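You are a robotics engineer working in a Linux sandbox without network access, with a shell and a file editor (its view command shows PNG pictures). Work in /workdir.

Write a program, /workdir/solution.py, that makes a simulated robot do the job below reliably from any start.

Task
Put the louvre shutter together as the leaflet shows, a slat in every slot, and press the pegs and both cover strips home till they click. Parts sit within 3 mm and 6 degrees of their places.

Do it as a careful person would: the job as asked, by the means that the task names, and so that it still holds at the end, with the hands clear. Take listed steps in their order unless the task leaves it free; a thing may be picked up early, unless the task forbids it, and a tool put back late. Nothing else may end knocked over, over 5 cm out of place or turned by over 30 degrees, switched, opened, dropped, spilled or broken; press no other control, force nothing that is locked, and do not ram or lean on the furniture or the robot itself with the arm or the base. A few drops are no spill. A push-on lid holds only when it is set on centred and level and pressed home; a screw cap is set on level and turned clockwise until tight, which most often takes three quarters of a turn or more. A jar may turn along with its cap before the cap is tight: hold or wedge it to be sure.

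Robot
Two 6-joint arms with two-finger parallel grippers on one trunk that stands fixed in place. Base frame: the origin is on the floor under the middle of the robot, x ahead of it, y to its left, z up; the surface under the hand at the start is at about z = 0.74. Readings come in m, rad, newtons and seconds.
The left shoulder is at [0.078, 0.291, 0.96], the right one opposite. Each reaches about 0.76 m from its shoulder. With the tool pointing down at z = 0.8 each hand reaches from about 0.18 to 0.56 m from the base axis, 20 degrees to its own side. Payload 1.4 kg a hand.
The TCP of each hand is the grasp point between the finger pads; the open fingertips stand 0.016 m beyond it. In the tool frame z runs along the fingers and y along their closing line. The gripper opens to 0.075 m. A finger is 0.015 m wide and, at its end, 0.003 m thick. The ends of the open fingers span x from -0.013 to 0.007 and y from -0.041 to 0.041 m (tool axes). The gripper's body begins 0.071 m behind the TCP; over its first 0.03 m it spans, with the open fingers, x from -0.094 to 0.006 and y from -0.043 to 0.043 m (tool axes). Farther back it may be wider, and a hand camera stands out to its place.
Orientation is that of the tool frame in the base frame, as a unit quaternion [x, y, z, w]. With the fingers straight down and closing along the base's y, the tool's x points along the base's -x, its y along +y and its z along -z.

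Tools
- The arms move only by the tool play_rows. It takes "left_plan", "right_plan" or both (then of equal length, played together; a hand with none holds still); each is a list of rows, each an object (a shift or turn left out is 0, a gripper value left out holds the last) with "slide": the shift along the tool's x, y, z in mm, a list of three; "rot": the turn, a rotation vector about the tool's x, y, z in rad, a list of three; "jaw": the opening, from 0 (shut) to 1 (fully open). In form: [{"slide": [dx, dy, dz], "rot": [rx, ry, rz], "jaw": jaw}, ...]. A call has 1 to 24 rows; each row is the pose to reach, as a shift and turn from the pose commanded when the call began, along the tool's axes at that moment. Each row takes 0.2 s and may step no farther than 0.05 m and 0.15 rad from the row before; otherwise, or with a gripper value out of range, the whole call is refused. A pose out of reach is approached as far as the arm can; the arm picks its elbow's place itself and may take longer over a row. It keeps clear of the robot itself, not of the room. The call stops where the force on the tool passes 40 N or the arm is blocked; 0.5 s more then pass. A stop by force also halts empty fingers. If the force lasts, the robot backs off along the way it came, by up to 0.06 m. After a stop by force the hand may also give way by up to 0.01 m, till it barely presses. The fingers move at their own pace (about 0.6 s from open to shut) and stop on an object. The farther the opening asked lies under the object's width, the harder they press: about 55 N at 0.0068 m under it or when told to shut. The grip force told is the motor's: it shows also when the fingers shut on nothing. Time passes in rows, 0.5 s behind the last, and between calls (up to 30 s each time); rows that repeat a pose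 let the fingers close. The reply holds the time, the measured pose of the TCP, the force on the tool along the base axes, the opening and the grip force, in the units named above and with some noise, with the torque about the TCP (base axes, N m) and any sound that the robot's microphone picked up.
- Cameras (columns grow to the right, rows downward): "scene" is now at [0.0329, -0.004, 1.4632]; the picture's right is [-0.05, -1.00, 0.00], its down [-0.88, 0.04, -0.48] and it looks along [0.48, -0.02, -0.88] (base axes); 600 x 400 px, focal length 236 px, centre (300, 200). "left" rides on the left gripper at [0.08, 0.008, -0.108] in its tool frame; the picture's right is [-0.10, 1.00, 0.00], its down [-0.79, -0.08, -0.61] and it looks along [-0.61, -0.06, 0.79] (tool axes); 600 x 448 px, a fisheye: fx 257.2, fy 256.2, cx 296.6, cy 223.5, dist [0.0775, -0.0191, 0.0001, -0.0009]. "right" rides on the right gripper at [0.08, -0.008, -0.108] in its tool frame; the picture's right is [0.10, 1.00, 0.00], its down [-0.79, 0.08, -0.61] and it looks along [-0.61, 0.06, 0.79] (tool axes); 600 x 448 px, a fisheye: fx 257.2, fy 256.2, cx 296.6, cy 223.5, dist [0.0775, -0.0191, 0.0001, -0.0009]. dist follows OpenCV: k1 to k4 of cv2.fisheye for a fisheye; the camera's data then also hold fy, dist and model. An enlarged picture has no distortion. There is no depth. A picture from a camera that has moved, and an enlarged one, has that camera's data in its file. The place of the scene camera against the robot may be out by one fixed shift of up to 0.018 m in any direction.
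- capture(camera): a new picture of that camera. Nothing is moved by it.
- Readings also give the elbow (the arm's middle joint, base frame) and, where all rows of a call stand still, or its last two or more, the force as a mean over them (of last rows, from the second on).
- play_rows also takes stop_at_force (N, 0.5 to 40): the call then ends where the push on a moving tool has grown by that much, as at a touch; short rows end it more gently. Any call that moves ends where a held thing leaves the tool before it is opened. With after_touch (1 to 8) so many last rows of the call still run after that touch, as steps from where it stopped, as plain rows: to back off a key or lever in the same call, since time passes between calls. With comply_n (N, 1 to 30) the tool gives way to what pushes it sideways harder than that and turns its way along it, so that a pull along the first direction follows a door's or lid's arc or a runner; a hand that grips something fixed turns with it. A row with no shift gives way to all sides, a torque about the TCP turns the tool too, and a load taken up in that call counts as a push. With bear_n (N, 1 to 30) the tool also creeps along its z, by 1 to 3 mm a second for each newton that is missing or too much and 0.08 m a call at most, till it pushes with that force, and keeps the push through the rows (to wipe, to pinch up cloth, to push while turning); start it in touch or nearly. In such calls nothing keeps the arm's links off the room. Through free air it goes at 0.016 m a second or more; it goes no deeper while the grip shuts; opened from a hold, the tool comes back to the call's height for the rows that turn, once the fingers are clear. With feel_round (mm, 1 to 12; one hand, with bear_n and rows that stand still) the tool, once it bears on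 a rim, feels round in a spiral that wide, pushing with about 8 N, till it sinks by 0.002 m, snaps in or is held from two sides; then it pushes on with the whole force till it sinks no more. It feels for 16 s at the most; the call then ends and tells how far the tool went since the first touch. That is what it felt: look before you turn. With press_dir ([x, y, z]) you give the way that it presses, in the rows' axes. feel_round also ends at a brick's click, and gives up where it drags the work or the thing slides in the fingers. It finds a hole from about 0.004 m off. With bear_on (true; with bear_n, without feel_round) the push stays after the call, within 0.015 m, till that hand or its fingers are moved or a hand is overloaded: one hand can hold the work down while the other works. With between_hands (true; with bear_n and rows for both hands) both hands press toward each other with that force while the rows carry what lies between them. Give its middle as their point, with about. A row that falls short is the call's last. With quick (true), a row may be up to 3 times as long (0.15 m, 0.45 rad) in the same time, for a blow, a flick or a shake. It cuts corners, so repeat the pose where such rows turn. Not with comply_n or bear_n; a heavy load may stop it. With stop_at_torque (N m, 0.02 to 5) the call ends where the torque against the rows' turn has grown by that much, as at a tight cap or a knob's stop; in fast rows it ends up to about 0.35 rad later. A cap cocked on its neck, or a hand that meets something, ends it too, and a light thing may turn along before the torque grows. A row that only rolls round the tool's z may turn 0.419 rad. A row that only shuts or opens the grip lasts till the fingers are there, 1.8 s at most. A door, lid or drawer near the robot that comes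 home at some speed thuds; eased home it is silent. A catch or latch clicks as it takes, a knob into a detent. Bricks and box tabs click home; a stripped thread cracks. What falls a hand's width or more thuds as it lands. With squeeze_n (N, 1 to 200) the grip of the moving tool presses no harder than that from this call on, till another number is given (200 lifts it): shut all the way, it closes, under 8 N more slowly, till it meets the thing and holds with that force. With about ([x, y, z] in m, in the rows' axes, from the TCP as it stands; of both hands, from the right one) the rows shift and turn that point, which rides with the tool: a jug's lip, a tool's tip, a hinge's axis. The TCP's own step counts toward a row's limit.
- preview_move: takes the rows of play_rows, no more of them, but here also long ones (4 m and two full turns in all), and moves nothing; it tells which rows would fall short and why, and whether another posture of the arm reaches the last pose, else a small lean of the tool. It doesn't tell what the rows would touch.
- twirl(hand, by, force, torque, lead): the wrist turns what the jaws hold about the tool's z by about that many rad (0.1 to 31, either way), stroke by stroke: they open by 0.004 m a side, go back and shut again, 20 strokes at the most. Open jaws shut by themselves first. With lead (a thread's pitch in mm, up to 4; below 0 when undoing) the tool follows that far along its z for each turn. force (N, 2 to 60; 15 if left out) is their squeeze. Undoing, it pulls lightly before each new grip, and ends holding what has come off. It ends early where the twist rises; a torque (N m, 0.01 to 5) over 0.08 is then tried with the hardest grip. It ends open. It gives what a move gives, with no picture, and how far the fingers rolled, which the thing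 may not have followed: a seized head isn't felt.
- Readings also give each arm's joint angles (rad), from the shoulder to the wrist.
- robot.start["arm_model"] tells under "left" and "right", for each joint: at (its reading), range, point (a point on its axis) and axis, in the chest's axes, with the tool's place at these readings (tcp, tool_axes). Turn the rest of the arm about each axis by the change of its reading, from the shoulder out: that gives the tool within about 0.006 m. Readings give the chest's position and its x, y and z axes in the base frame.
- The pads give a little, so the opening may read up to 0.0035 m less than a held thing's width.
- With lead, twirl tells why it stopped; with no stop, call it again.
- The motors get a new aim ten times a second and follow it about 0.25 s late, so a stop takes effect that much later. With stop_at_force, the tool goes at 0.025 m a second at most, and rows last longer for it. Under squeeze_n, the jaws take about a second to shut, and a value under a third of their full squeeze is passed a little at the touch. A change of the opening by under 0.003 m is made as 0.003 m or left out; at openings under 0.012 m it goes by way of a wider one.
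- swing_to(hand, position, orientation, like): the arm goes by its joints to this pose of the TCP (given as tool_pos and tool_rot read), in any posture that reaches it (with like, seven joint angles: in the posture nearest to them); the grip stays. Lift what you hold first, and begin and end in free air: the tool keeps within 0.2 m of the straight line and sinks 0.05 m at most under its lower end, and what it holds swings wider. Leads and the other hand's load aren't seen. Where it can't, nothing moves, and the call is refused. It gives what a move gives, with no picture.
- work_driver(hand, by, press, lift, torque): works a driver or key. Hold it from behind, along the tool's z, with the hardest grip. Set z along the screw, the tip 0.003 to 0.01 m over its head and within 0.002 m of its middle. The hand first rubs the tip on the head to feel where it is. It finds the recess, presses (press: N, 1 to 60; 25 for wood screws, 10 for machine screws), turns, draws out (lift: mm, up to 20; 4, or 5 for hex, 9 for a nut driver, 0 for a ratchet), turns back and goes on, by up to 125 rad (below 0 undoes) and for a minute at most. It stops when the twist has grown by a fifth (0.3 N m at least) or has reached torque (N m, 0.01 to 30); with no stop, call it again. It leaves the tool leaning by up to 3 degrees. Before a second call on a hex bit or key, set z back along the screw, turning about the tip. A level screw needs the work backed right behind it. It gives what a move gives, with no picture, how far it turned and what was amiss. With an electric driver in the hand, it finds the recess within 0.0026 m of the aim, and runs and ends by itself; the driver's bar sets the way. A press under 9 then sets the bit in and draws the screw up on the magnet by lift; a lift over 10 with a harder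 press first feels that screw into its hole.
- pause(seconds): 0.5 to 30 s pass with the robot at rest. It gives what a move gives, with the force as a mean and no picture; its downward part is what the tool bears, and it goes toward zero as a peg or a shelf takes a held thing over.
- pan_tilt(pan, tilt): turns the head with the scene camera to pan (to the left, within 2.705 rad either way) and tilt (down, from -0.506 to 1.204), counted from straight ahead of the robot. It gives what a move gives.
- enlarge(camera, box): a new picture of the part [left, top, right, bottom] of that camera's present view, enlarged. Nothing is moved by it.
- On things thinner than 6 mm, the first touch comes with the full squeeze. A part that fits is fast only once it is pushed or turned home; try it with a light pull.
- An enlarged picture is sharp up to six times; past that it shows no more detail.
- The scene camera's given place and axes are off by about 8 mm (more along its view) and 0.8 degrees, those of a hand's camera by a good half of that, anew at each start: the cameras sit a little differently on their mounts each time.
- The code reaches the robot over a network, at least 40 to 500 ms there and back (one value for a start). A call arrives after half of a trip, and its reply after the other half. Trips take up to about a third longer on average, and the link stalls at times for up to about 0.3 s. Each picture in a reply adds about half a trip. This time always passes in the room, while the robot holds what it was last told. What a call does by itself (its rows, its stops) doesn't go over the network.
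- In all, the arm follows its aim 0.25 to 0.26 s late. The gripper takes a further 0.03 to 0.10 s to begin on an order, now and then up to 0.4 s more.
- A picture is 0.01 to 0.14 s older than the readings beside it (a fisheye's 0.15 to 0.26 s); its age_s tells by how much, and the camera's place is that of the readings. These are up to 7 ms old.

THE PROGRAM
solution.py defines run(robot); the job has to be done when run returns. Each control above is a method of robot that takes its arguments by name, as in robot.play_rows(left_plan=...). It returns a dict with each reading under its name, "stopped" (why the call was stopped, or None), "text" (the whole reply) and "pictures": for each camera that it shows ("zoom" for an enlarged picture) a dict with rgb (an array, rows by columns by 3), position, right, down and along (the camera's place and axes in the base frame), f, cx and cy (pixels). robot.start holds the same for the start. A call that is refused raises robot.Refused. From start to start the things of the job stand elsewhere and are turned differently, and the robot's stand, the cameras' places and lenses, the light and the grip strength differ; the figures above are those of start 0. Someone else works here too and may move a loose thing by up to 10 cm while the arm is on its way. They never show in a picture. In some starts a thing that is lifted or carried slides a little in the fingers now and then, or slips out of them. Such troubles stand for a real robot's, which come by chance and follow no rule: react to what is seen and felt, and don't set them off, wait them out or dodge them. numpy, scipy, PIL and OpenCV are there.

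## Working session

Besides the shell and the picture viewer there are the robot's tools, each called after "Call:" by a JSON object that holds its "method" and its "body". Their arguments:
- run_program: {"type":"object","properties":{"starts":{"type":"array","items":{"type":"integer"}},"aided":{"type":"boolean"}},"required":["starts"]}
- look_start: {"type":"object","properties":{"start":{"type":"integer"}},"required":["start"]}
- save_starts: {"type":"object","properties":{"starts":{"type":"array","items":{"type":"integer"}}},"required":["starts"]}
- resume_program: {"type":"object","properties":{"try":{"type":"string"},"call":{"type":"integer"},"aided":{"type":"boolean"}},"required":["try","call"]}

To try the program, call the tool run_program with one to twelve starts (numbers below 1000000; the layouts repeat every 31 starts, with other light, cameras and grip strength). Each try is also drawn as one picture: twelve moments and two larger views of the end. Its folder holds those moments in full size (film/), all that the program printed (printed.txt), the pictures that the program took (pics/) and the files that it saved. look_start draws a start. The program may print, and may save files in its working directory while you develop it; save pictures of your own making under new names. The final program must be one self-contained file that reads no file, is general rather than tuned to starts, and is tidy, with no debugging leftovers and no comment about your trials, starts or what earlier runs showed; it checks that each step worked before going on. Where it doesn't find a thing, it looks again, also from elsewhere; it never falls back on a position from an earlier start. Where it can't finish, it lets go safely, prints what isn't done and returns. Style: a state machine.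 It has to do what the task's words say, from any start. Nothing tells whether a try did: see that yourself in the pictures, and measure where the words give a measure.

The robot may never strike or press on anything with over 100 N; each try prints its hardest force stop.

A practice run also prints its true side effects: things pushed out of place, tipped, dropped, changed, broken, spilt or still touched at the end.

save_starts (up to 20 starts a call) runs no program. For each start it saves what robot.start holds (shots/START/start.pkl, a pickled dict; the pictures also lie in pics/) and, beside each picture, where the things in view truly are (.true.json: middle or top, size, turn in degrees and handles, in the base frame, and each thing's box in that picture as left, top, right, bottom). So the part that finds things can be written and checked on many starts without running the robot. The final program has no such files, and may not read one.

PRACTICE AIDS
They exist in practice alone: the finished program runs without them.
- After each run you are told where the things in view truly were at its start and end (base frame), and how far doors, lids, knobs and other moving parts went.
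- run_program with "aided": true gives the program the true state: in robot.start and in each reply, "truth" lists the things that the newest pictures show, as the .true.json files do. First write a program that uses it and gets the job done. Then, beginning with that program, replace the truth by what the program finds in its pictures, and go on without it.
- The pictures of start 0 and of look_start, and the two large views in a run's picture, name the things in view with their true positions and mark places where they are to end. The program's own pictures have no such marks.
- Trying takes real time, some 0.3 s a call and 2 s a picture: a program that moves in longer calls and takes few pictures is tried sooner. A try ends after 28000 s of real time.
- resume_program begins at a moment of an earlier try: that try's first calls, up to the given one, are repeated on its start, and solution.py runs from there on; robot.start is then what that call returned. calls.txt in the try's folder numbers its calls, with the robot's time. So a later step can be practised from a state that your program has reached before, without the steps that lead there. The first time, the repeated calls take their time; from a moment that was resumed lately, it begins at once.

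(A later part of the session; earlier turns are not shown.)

```bash
cd /workdir; cat src/f_cell.py
```

```text
# ---------------------------------------------------------------- the robot and what it sees

PALE = {'stile', 'rail', 'slat', 'strip'}
FRAME_BOX = shift(y=-STILE_Y - 15 * MM), np.array([160, 118, 16]) * MM
ANYHOW = np.array([3, 3, 6, 120, 120, 80]) * MM  # the doubt about something that does not lie flat
Guess = collections.namedtuple('Guess', 'parent T sigma')


class Part(Body):
    """A part of the kit or a stand; `seat` is its place in the shutter once it has been put there.

    A small part is `astray` when it was found off its stand, and is then taken with other grasps.
    `last` is the place where it was last known for sure.
    """

    def __init__(self, belief, name, shape, *ways):
        super().__init__(belief, np.eye(4), np.zeros(6), None, shape, name)
        self.ways, self.found, self.astray = ways, False, False
        self.seat = self.origin = self.last = None
        self.weight, self.bulky, self.failures = 8 * shape.half.prod() * 5000, shape.half.min() > 10 * MM, []

    @property
    def grasps(self):
        return self.ways[self.astray]

    def mistrust(self, hand):
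        """A cost for each grasp, by how like it is to those of moves that have failed."""
        return sum(1.5 * np.exp(-apart(self.grasps.held, move.grasp.held) / 0.04) for move in self.failures
                   if move.hand is hand)

    def known(self):
        return self.found and self.bearer().found

    def bearer(self):
        """The part on the bench or in a hand that this one rides on, or else itself."""
        return self.parent.bearer() if isinstance(self.parent, Part) else self

    def place(self, parent, T, sigma):
        """Sets its pose in the room, and lets it ride on a parent from now on."""
        self.put(parent, T if parent is None else inv(parent.world()) @ T, sigma)

    def shoved(self, sigma):
        """Allows for its having moved along and about the room's axes."""
        self.doubt(sigma, pose(self.world()[:3, :3].T))

    def suppose(self, guess):
        self.place(guess.parent, guess.T, np.zeros(6))
        self.shoved(guess.sigma)

    def stray(self):
        """Notes that it merely rests where it is believed to be."""
        self.suppose(Guess(None, self.world(), ANYHOW / 3))
        self.astray = True


class Seat:
    """A place in the shutter: a pose on a host stile, the way in, and how far the part goes along it."""

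    def __init__(self, name, host, local, way, depth, mouths=()):
        self.name, self.host, self.local, self.way, self.depth = name, host, local, np.array(way), depth * MM
        self.mouths, self.part, self.turn = np.array(mouths), None, np.eye(4)
        self.done, self.snaps, self.presses, self.mends = False, 0, 0, 0

    def fill(self, part):
        self.part, part.seat = part, self

    def vacate(self):
        self.part.seat = self.part = None
        self.turn, self.done, self.snaps, self.presses, self.mends = np.eye(4), False, 0, 0, 0

    def direction(self):
        return self.host.world()[:3, :3] @ self.way

    def outside(self, distance):
        """The shift, in the seat's own axes, of a part that still has that far to go."""
        return shift(*-distance * self.way @ self.local[:3, :3])


class Kit:
    """The parts, the stands that they come in, and the seats in the order of the leaflet.

    `drawn` tells how far the slat rack has been drawn toward the robot.
    """
    IN_HOLDER, IN_RACK, ON_TRESTLE = np.array([(0.4, 0.4, 0.3, 15, 15, 0), (1.5, 0.5, 0.2, 20, 2, 8),
                                               (1.5, 1.5, 1, 2, 2, 10)]) * MM
    PLAY = {'rail': np.array([0.4, 0.5, 0, 0, 0, 7]) * MM, 'stile': np.array([0, 1, 0, 0, 0, 6]) * MM}

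    def __init__(self, belief):
        def bar(name, shape, places, symmetric=False):
            return Part(belief, name, shape, bar_grasps(shape, places, symmetric))

        def small(count, name, shape, grasps):
            ways = grasps(shape), grasps(shape, astray=True)
            return [Part(belief, name, shape, *ways) for _ in range(count)]

        self.stiles = [bar('stile', stile_shape(side), (0, -30, 30, -60, 60, -90, 90, -120, 120)) for side in (1, -1)]
        self.rails = [bar('rail', rail_shape(), (0, -20, 20, -40, 40), symmetric=True) for _ in range(2)]
        self.pegs = small(4, 'peg', peg_shape(), peg_grasps)
        self.slats = small(9, 'slat', slat_shape(), slat_grasps)
        self.strips = small(2, 'strip', strip_shape(), strip_grasps)
        self.holder = bar('peg holder', stand_shape((68, 20, 11), solid=True), (0,))
        self.rack = Part(belief, 'slat rack', stand_shape((52, 160, 12)))
        self.trestle = Part(belief, 'strip rack', stand_shape((56, 46, 8)))
        self.stocks = {'peg': self.stock(self.holder, self.pegs, (32, 0, 0), 14.5, self.IN_HOLDER),
                       'slat': self.stock(self.rack, self.slats, (0, 33, 0), 16, self.IN_RACK),
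                       'strip': self.stock(self.trestle, self.strips, (0, 57, 0), 13, self.ON_TRESTLE)}
        self.bars, self.drawn = self.stiles + self.rails, 0.0
        self.pieces = self.bars + self.pegs + self.slats + self.strips
        self.parts = self.pieces + [self.holder, self.rack, self.trestle]
        first, second = self.stiles
        self.frame = Body(belief, np.eye(4), np.zeros(6), first, Shape(np.zeros(3)))
        across, slant = turn(z=np.pi / 2), turn(y=SLOT_SLANT)
        self.seats = [Seat('stile', first, np.eye(4), -EZ, 0)]
        ends = (RAIL_X, -RAIL_X)
        self.seats += [Seat('rail', first, shift(x, -STILE_Y) @ across, EY, 26, [(x, 0, 0)]) for x in ends]
        self.seats += [Seat('stile', first, shift(y=-2 * STILE_Y), EY, 26, [(x, -2 * STILE_Y, 0) for x in ends])]
        self.seats += [Seat('peg', stile, shift(x, side * (PEG_Y - STILE_Y), 8 * MM), -EZ, 28.5)
                       for x in ends for stile, side in ((first, 1), (second, -1))]
        self.seats += [Seat('slat', first, shift(x, -STILE_Y, 16 * MM) @ slant @ shift(z=-19.33 * MM) @ across,
                            -slant[:3, 2], 38) for x in SLOT_X]
        self.seats += [Seat('strip', stile, shift(0, side * (PIN_Y - STILE_Y), 21 * MM), -EZ, 10)
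                       for stile, side in ((first, 1), (second, -1))]
        self.frame_seats, self.peg_seats, self.slat_seats = self.seats[:4], self.seats[4:8], self.seats[8:17]

    @staticmethod
    def stock(stand, parts, pitch, height, sigma):
        """Sets parts in a row on their stand, with pitch and height in mm; gives the stand and the places."""
        for k, part in enumerate(parts):
            place = np.array(pitch) * (k - (len(parts) - 1) / 2) + height * EZ
            part.put(stand, shift(*place * MM), sigma)
            part.found = True
        return stand, [part.T for part in parts]

    def missing(self):
        return [part for part in self.pieces if not part.known()]

    def carried_by(self, parent):
        return [part for part in self.parts if part.parent is parent]

    def lose(self, part):
        """Notes that a part has to be searched for; the frame's bars are only ever lost together."""
        if part.seat and part not in self.bars:
            part.seat.vacate()
        if part.parent or not part.astray:
            part.last = part.world()[:3, 3]
        if not part.seat:
            part.place(None, part.world(), on_plane(4 * MM, 0.03))
            part.found = False

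    def recover(self, part, seat):
        """Notes that a small part has turned up: in a seat that was free, on its stand, or astray."""
        part.found, part.astray = True, part.parent is None
        if part.parent is seat.host and self.to_go(seat, part) < seat.depth - 5 * MM:
            seat.fill(part)
            self.settle(seat, self.to_go(seat, part))
        elif part.parent is seat.host:
            part.stray()

    def settle(self, seat, proud):
        """Believes a part in its seat, about that far out."""
        if seat.part.astray:
            seat.part.astray, seat.turn = False, np.eye(4)
        sigma = np.abs(seat.outside(2 * MM + max(proud, 0) / 2)[:3, 3]) + 0.6 * MM
        T = self.seat_pose(seat) @ seat.outside(max(proud, 0)) @ seat.turn
        seat.part.place(seat.host, T, np.r_[sigma, 0.005, 0.005, 0.012])

    def shove(self, share=1.0):
        """Allows for a push having moved the frame, set it askew, or opened joints that have no pegs yet."""
        first, second = self.stiles
        first.doubt(share * SHOVED)
        riders = [part for part in self.carried_by(first) if part.name not in ('peg', 'strip')]
        for part in riders:
            if part.name in self.PLAY and not all(seat.snaps for seat in self.peg_seats):
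                part.doubt(share * self.PLAY[part.name])
        if second in riders:
            moves = {part: (PEG_Y, 0, 0, 0, 0, 1) for part in riders} | {second: (2 * PEG_Y, 0, 0, 0, 0, 0)}
            first.belief.loosen({part: 0.012 * share * np.array(move) for part, move in moves.items()})

    def racking(self):
        """How far the second stile is shifted along the first."""
        return twist(self.stiles[0].world(), self.stiles[1].world())[0]

    def planned(self, seat):
        """A seat's pose on the first stile, in a true frame."""
        return seat.local if seat.host is self.stiles[0] else self.seats[3].local @ seat.local

    def seat_pose(self, seat, square=True):
        """Where a part belongs, given the frame as it truly lies; the second stile may follow askew rails."""
        T = seat.host.world() @ seat.local
        if seat is self.frame_seats[3] and not square:
            tips = [apply(inv(T) @ rail.world(), [(s * 86 * MM, 0, 0) for s in (-1, 1)]) for rail in self.rails]
            return T @ shift(np.mean([ends[ends[:, 1].argmin(), 0] for ends in tips]))
        if seat in self.slat_seats:
            other = self.stiles[1].world() @ shift(y=2 * STILE_Y) @ seat.local
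            return pose(rot((0, 0, self.racking() / (2 * STILE_Y))) @ T[:3, :3], (T + other)[:3, 3] / 2)
        return T

    def to_go(self, seat, part):
        """How far the hindmost end of a part still has to go into a seat."""
        span = {'stile': RAIL_X, 'slat': 60 * MM, 'strip': PIN_X}.get(part.name, 0)
        ends = apply(part.world(), [(s * span, 0, 0) for s in (-1, 1)])
        return ((self.seat_pose(seat)[:3, 3] - ends) @ seat.direction()).max()

    def skew(self, seat, part):
        """How far a bar in a seat is turned on the bench from where it belongs."""
        return abs(twist(self.seat_pose(seat) @ seat.turn, part.world())[5])

    def suiting(self, seat):
        if seat.name == 'stile':
            return [self.stiles[seat is not self.seats[0]]]
        return [part for part in self.parts if part.name == seat.name]

    def layout(self, *without):
        return {part: part.world() for part in self.parts if part.known() and part not in without}


class Cell:
    """The link to the robot, with the belief about its arms, its cameras and the parts."""

    def __init__(self, robot):
        self.robot, self.belief, self.snaps, self.arms_apart = robot, Belief(), 0, 38 * MM
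        self.left, self.right = self.hands = [Hand(self, name) for name in SIDE]
        self.kit = Kit(self.belief)
        self.head = self.overview = None

    def other(self, hand):
        return self.left if hand is self.right else self.right

    def call(self, control, **arguments):
        reply = getattr(self.robot, control)(**arguments)
        self.snaps += len(re.findall('snap|click', str(reply.get('heard'))))
        if 'meet the other arm' in reply['text']:
            self.arms_apart = min(self.arms_apart + 12 * MM, 65 * MM)
        return reply

    def picture(self, camera, box=None):
        if box is None:
            return self.robot.capture(camera=camera)['pictures'][camera]
        return self.robot.enlarge(camera=camera, box=[int(v) for v in box])['pictures']['zoom']

    def hand_view(self, hand, points=None):
        """The whole picture of a hand's camera, or one enlarged round some points."""
        box = None
        if points is not None:
            pixels = hand.view.project(points)
            span = np.clip(np.ptp(pixels, axis=0).max(), 120, 320)
            low = np.clip((pixels.min(0) + pixels.max(0) - span) / 2, 0, hand.view.size - span)
            box = np.r_[low, low + span]
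        picture = self.picture(hand.name, box)
        q = inverse(hand.side, camera_pose(picture) @ inv(hand.mount))
        if np.abs(q - hand.motors).max() < 0.02:
            hand.sense(q)
        return View(picture, hand.camera)

    def scene_view(self, points=None):
        """The whole scene picture, or one enlarged round some points."""
        if points is None:
            picture = self.picture('scene')
            if self.head is None:
                mount = Body(self.belief, flat(*picture['position'], 0), np.array([0, 0, 12, 14, 14, 0]) * MM)
                self.head = Body(self.belief, inv(mount.T) @ camera_pose(picture), np.zeros(6), mount)
            self.overview = View(picture, self.head)
            return self.overview
        pixels, size = self.overview.project(points), self.overview.size
        span = size * np.clip((np.ptp(pixels, axis=0) / size).max(), 1 / 6, 1)
        low = np.clip((pixels.min(0) + pixels.max(0) - span) / 2, 0, size - span)
        return View(self.picture('scene', np.r_[low, low + span]), self.head)

    def frame_view(self):
        return self.scene_view(apply(self.kit.stiles[0].world() @ FRAME_BOX[0], block(FRAME_BOX[1])))

    def outline(self, view, body):
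        """A fit yet to be solved, which leaves out edges that are hidden or lie before wood of the same shade."""
        others = [(part.shape, T, -0.3 * MM, {'slat'} != {body.name, part.name} <= PALE)
                  for part, T in self.kit.layout(body).items()]
        for hand in () if view.past else self.hands:
            margin = 6 * MM if view.camera is not hand.camera else 0.2 * MM if body is hand.held else 0.7 * MM
            others += [(shape, T, margin, False) for shape, T in hand.solids()]
        return Fit(view, body, others)

    def fit(self, view, body):
        return self.outline(view, body).solve()

    def fit_wider(self, view, fit, add_doubt, gain=0.15, least=0.7):
        """Tries a poor fit again with more doubt, which is kept only if it explains the picture far better."""
        cov = self.belief.cov.copy()
        add_doubt()
        wider = self.fit(view, fit.body)
        SEEN.append(f'wider{fit.score:.2f}>{wider.score:.2f}')  #dbg
        if wider.score > max(fit.score + gain, least) and wider.count > fit.count / 2:
            return wider
        self.belief.cov = cov
        return fit

    def see(self, view, body, least=None, widely=True):
        """Looks for a part near where it is believed to be; tells whether it is there, or None if that is unclear."""
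        fit, least = self.fit(view, body), least or (0.45 if body.name == 'slat' else 0.55)
        if widely and fit.count >= 30 and fit.score < 0.6 and body.bearer().parent is None:
            fit = self.fit_wider(view, fit, lambda: body.bearer().shoved(SHOVED))
        SEEN.append(f'{body.name}:{fit.score:.2f}/{fit.count}/{norm(fit.offset[:3]) * 1e3:.1f}')  #dbg
        if fit.score >= least:
            fit.accept()
        return fit.score >= least or (None if fit.count < 30 or fit.score > 0.3 else False)

    def find_frame(self, view):
        """Fits the frame's bars all at once, allowing for a hard shove; tells whether it has had one."""
        first, frame = self.kit.stiles[0], self.kit.frame
        frame.shape.edges = np.vstack([moved_edges(inv(first.world()) @ bar.world(), self.outline(view, bar).edges)
                                       for bar in self.kit.bars if bar.bearer() is first])
        fit = self.fit(view, frame)
        wider = self.fit_wider(view, fit, lambda: first.shoved(4 * SHOVED), 0.08, 0.55)
        if wider is not fit:
            print('   FRAME FOUND', mm(wider.offset), fit.score, wider.score)  #dbg
            wider.accept()
        return wider is not fit

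    def see_all(self, view, parts):
        """Looks for some parts; if a bar of the frame is not seen, the whole frame may have moved."""
        seen = {part: self.see(view, part) for part in parts}
        if any(seen[part] is False and part.seat and part.bulky for part in parts) and self.find_frame(view):
            seen = {part: self.see(view, part) for part in parts}
        return seen

    def find_fingers(self, hand):
        """Finds how the hand's camera sits, from the outline of the open fingers."""
        jaws = Body(self.belief, np.eye(4), np.zeros(6), hand.arm, open_jaws_shape())
        fit = Fit(self.hand_view(hand, apply(hand.tool(), 1.15 * jaws.shape.edges[:, 0])), jaws, []).solve()
        if fit.score > 0.4:
            fit.accept()
        return fit.score > 0.4
```

```bash
cd /workdir; cat src/g_survey.py
```

```text
# ---------------------------------------------------------------- the survey

BAR_Z = TABLE + 16 * MM
ROUGH = on_plane(4 * MM, 0.03)
FLAT = on_plane(3 * MM, 0.08)
LIES = {'slat': [turn(x=roll) for roll in (np.pi / 2, 0.9, -0.9, 0)],
        'strip': [turn(x=roll) for roll in (0, 0.65, -0.65)],
        'peg': [turn(y=pitch * np.pi / 2) for pitch in (1, -1, 0.7, -0.7, 0)]}
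# A part's colour against that of the bench: the least and the most green, and the least red for that green.
SHADES = {'slat': (1.05, 3.0, 1.0), 'strip': (0.9, 1.7, 1.25), 'peg': (0.2, 0.9, 1.25)}


class Survey:
    """Confirms the parts that are known and searches for the others, with the scene camera or with a hand's.

    What a hand's camera finds lying about, the pictures of a survey with the scene camera have to witness.
    """

    def __init__(self, cell, hand=None, witness=None):
        self.cell, self.kit, self.hand = cell, cell.kit, hand
        if hand:
            self.views = self.tiles = [cell.hand_view(hand)]
            cell.see_all(self.views[0], [part for part in self.kit.layout() if part.shape.pieces])
        else:
            overview = cell.scene_view()
            self.tiles = [cell.scene_view([(x, y, BAR_Z) for x in (0.2, 0.86) for y in span])
                          for span in ((-0.1, 0.52), (-0.64, -0.02))]
            self.views = self.tiles + [overview]
            self.confirm()
            self.find_stiles()
            self.confirm_joints()
        self.green = bench_colour(self.views)
        self.find_stiles()
        self.find_rails()
        self.find_holder()
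        self.find_row(self.kit.rack, (0, 1, 0))
        self.find_row(self.kit.trestle, LIGHT_ON_DARK)
        for part in self.kit.missing():
            if not part.bulky and not part.found:
                self.find_fallen(part, witness)
        for view in self.views:
            view.past = True

    def bench(self):
        return Bench(self.views, [apply(T, block(part.shape.half)) for part, T in self.kit.layout().items()])

    def view_of(self, T):
        """The picture that has a pose farthest from its rim."""
        return min(self.tiles, key=lambda view: np.abs(view.project(T[:3, 3]) / view.size - 0.5).max())

    def close_view(self, part):
        points = apply(part.world(), block(part.shape.half + 15 * MM))
        return self.views[0] if self.hand else self.cell.scene_view(points)

    def see(self, part, least=0.5):
        """Looks for a part, or for a stand by the parts in it."""
        if part.shape.pieces:
            return self.cell.see(self.view_of(part.world()), part, least)
        parts = self.kit.carried_by(part)
        if parts and np.mean([self.cell.fit(self.view_of(p.world()), p).score for p in parts[::3] + parts[-1:]]) < least - 0.05:
            return False
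        for p in parts:
            self.cell.see(self.view_of(p.world()), p, least - 0.1)
        return True

    def confirm(self):
        """What has gone astray is searched for afresh; the frame counts as seen if most of its bars are."""
        for part in self.kit.carried_by(None):
            if part.found and part.seat:
                view = self.cell.frame_view()
                self.kit.shove()
                self.cell.find_frame(view)
                seen = [self.cell.see(view, bar, widely=bar is part) for bar in self.kit.bars if bar.bearer() is part]
                part.found = seen[0] or seen.count(True) > seen.count(False)
            elif part.found:
                part.shoved(on_plane(2 * MM, 0.01))
                part.found = not part.astray and self.see(part)

    def confirm_joints(self):
        """Till the pegs are in, a bar that is not where it was put may have slipped in its joint or out of it."""
        kit, first = self.kit, self.kit.stiles[0]
        joints = [seat for seat in reversed(kit.frame_seats[1:]) if seat.part and seat.part.parent is first]
        if not joints or not first.found or any(seat.part for seat in kit.peg_seats):
            return
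        view, free = self.cell.frame_view(), not any(hand.held for hand in self.cell.hands)
        for seat in joints:
            bar, believed = seat.part, Guess(first, seat.part.world(), SHOVED)
            if not self.cell.see(view, bar, widely=False):
                bar.found = False
                merit, guess = max(((self.merit(bar, guess, view), guess) for guess in self.in_seat(seat)),
                                   key=lambda pair: pair[0])
                bar.found = True
                bar.suppose(guess if merit > 0.55 else believed)
                self.cell.see(view, bar, widely=False)
                if free:
                    seat.done, seat.mends = False, 0
                if free and merit <= 0.55 and (bar in kit.stiles or not kit.frame_seats[-1].part):
                    seat.vacate()
                    kit.lose(bar)

    def rectangles(self, z, colour, half, count, **more):
        """Poses of likely tops of things at height z that are not part of a bar that is known."""
        known = [(T, part.shape.half) for part, T in self.kit.layout().items() if part in self.kit.bars]
        found = find_bars(top_view(self.views, z), colour, 2 * half[0], 2 * half[1], count, **more)
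        return [flat(x, y, z, yaw) for _, x, y, yaw in found
                if all(box_distance(np.array([x, y, BAR_Z]), *box) > 0 for box in known)]

    def best_of(self, part, poses, least):
        """Puts a part at the pose that fits the picture best."""
        fits = []
        for T in poses:
            part.place(None, T, ROUGH)
            fits.append((self.cell.fit(self.view_of(part.world()), part).score, T))
            if fits[-1][0] > 0.85:
                break
        score, T = max(fits, key=lambda fit: fit[0], default=(0, part.world()))
        part.place(None, T, ROUGH)
        part.found = score > least and self.see(part, least)
        return part.found

    def end_notch(self, view, T, side):
        """How much more the top is marked at the last slot's notch than at the other end."""
        patch = np.array([(x, -side * y, 16) for x in np.linspace(-3, 3, 5) for y in (12, 14, 16)]) * MM
        marks = []
        for x in (SLOT_X[-1], -SLOT_X[-1]):
            notch, face = (sample(view.rgb[..., 1], view.project(apply(T, patch + (x, side * y, 0)))[None])
                           for y in (0, 20 * MM))
            marks.append(np.abs(notch / np.median(face) - 1).mean())
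        return marks[0] - marks[1]

    def find_stiles(self):
        """The two stiles are mirror images; they differ in the end at which the last slot comes out."""
        missing = [stile for stile in self.kit.stiles if not stile.found]
        for T in self.rectangles(BAR_Z + 16 * MM, LIGHT_ON_DARK, missing[0].shape.half, 5) if missing else ():
            probe, side = missing[0], 1 if missing[0] is self.kit.stiles[0] else -1
            fits = []
            for flip in (np.eye(4), HALF_TURN):
                probe.place(None, T @ shift(z=-16 * MM) @ flip, ROUGH)
                fits.append((self.cell.fit(self.view_of(probe.world()), probe).score, probe.world()))
            if self.best_of(probe, [max(fits, key=lambda fit: fit[0])[1]], 0.55):
                view = self.close_view(probe)
                self.cell.see(view, probe)
                if self.end_notch(view, probe.world(), side) < 0:
                    probe.found = False
                    if len(missing) == 1 or not self.best_of(missing[1], [probe.world() @ HALF_TURN], 0.55):
                        continue
                missing = [stile for stile in missing if not stile.found]
            if not missing:
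                break

    def find_rails(self):
        missing = [rail for rail in self.kit.rails if not rail.found]
        poses = self.rectangles(BAR_Z + 16 * MM, LIGHT_ON_DARK, (0.06, 0.018), 14) if missing else []
        for rail in missing:
            if self.best_of(rail, [T @ shift(z=-16 * MM) for T in poses], 0.6):
                poses = [T for T in poses if norm((T - rail.world())[:2, 3]) > 30 * MM]

    def find_holder(self):
        """The holder is told from other blocks by the pegs that stand in it."""
        holder, pegs = self.kit.holder, self.kit.carried_by(self.kit.holder)
        if holder.found:
            return
        poses = self.rectangles(TABLE + 22 * MM, holder.shape.colour, holder.shape.half, 12)
        for T, flip in itertools.product(poses, (np.eye(4), HALF_TURN)[:1 + (0 < len(pegs) < 4)]):
            holder.place(None, T @ shift(z=-11 * MM) @ flip, ROUGH)
            holder.found = True
            if self.cell.fit(self.view_of(holder.world()), holder).score > 0.45:
                view = self.close_view(holder)
                if self.cell.see(view, holder) and self.standing(view, pegs):
                    return
            holder.found = False

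    def standing(self, view, pegs):
        return not pegs or np.mean([self.cell.fit(view, peg).score for peg in pegs]) > 0.4

    def find_row(self, stand, colour):
        """Finds a rack by the parts that lie side by side in it."""
        parts = self.kit.carried_by(stand)
        if stand.found or not parts:
            return
        offsets, half = np.array([part.T[1, 3] for part in parts]), parts[0].shape.half
        top = parts[0].T[2, 3] + half[2]
        for side in (1, -1):
            for T in self.rectangles(TABLE + stand.shape.half[2] + top, colour, half, 3, row=side * offsets):
                stand.place(None, T @ shift(z=-top) @ turn(z=np.pi * (side < 0)), on_plane(2.5 * MM, 0.015))
                stand.found = True
                stand.found = self.see(stand)
                if stand.found:
                    return

    def in_seat(self, seat):
        """Guesses at a part that is some way into a seat."""
        sigma = on_plane(4 * MM, 0.04) if seat in self.kit.frame_seats else np.array([2.5, 2.5, 3.5, 20, 20, 20]) * MM
        return [Guess(seat.host, self.kit.seat_pose(seat) @ seat.outside(out) @ seat.turn, sigma)
                for out in np.arange(0, seat.depth - 5 * MM, 8 * MM)]

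    def on_stand(self, part):
        """Guesses at a part that stands at a free place of its stand."""
        stand, places = self.kit.stocks[part.name]
        return [Guess(stand, stand.world() @ T, np.array([2, 2, 2, 30, 30, 30]) * MM) for T in places
                if all(norm((T - other.T)[:3, 3]) > 14 * MM for other in self.kit.carried_by(stand) if other.found)]

    def lying(self, part):
        """Guesses at a part wherever the picture shows its like: flat on the bench, or anyhow on other things."""
        long, wide, thin = np.sort(part.shape.half)[::-1]
        guesses = []
        for height in np.array([0, 22, 44]) * MM:
            found = find_bars(top_view(self.views, TABLE + 2 * thin + height), part.shape.colour, 2 * long, 2 * wide,
                              6, least=0.1, within=(self.hand.tool()[:2, 3], 0.2))
            for (_, x, y, yaw), lie in itertools.product(found, LIES[part.name]):
                level = not height and part.name != 'strip' and np.abs(lie[2, :2]).max() > 0.999
                guesses.append(Guess(None, flat(x, y, TABLE + thin + height, yaw) @ lie, FLAT if level else ANYHOW))
        return guesses

    def refined(self, part, guess):
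        """A guess let drift to where it fits best, and one nearer the camera if it then cuts into something."""
        view = self.views[0]
        for _ in range(1 + 2 * (guess.sigma is ANYHOW)):
            part.suppose(guess)
            sight = unit(guess.T[:3, 3] - view.camera.world()[:3, 3]) * (guess.sigma is ANYHOW)
            self.cell.belief.loosen({part: np.r_[12 * MM * sight, 0, 0, 0]})
            guess = guess._replace(T=guess.T @ from_twist(self.cell.fit(view, part).offset))
        nearer = [shift(*-step * MM * sight) @ guess.T for step in range(0, 16, 2)]
        free = next((T for T in nearer if self.room(part, T) > -2 * MM), nearer[0])
        return [guess] + [guess._replace(T=free)] * (free is not nearer[0])

    def room(self, part, T):
        """How far a part at some pose is from the bench and from the parts that are known."""
        points = apply(T, part.shape.hull())
        return min(points[:, 2].min() - TABLE, *(box_distance(points, U, other.shape.half).min()
                                                 for other, U in self.kit.layout().items() if other.shape.pieces))

    def likelihood(self, fit):
        """How likely a part lies loose where it was fitted: by its colour, its room and where it was last."""
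        part, T = fit.body, fit.view.camera.world() @ fit.start @ from_twist(fit.offset)
        half, (darkest, lightest, red) = part.shape.half, SHADES[part.name]
        inside = apply(T, fit.edges[:, 0] * np.where(half < half.max(), 0.45, 0.9))
        r, g, _ = (sample(fit.view.rgb, fit.view.project(inside)[None])[0] / self.green).T
        coloured = np.mean((darkest < g) & (g < lightest) & (r > red * g))
        rests = np.interp(self.room(part, T) / MM, (-10, -3, 14, 28), (0.5, 1, 1, 0.5))
        near = np.exp(-(norm((T[:3, 3] - part.last)[:2]) / 0.15) ** 2)
        return min(0.2 + coloured, 1) * rests * (0.75 + 0.25 * near)

    def explained(self, fit):
        """How many edge points a fit explains that no known part does."""
        view = fit.view
        if view.known is None:
            known = [self.cell.outline(view, p).project(np.zeros(6))[:2] for p in self.kit.layout() if p.shape.pieces]
            view.known = [np.vstack(both) for both in zip(np.zeros((2, 0, 2)), *known)]
        pixels, normals, _ = fit.project(fit.offset)
        near = norm(pixels[:, None] - view.known[0]) < 2.2 * MM * view.focal[0] / norm(fit.start[:3, 3])
        return fit.score * min(1.3 * (~(near & (normals @ view.known[1].T > 0.9)).any(1)).sum(), fit.count)

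    def merit(self, part, guess, *views):
        """How well a guess suits some pictures, from 0 to 1; with a second one, it has to suit both as it is."""
        part.suppose(guess._replace(sigma=guess.sigma / len(views) ** 2))
        fits = [self.cell.fit(view, part) for view in views]
        merit = sum(map(self.explained, fits)) / (sum(fit.count for fit in fits) + 8)
        if guess.parent is None and fits[0].count:
            merit *= self.likelihood(fits[0]) - 0.05 * (guess.sigma is ANYHOW)
        return merit

    def find_fallen(self, part, witness):
        """Searches for a small part on its stand and in the next seat, and from close by also where it may lie."""
        seat = next(seat for seat in self.kit.seats if seat.name == part.name and not seat.part)
        guesses = self.on_stand(part) + self.in_seat(seat) * bool(seat.host.seat)
        guesses += self.lying(part) if self.hand else []
        guesses.sort(key=lambda guess: -self.merit(part, guess, self.view_of(guess.T)))
        guesses, rated = guesses[:12 if self.hand else 3], []
        for guess in sum(([guess] if guess.parent else self.refined(part, guess) for guess in guesses), []):
            part.suppose(guess)
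            views = [self.views[0], witness.view_of(guess.T)] if self.hand else [self.close_view(part)]
            rated.append((self.merit(part, guess, *views), guess, views))
        print('FALLEN', part.name, bool(self.hand), [(round(float(m), 2), getattr(g.parent, 'name', 0), mm(g.T[:3, 3]).round().tolist(), g.T[2, :3].round(1).tolist()) for m, g, _ in sorted(rated, key=lambda e: -e[0])[:6]])  #dbg
        merit, guess, views = max(rated, key=lambda entry: entry[0], default=(0, None, []))
        if merit > 0.6:
            part.suppose(guess._replace(sigma=guess.sigma / len(views)))
            if [self.cell.see(view, part, widely=False) for view in views][0]:
                return self.kit.recover(part, seat)
        part.place(None, shift(*part.last), ROUGH)
```

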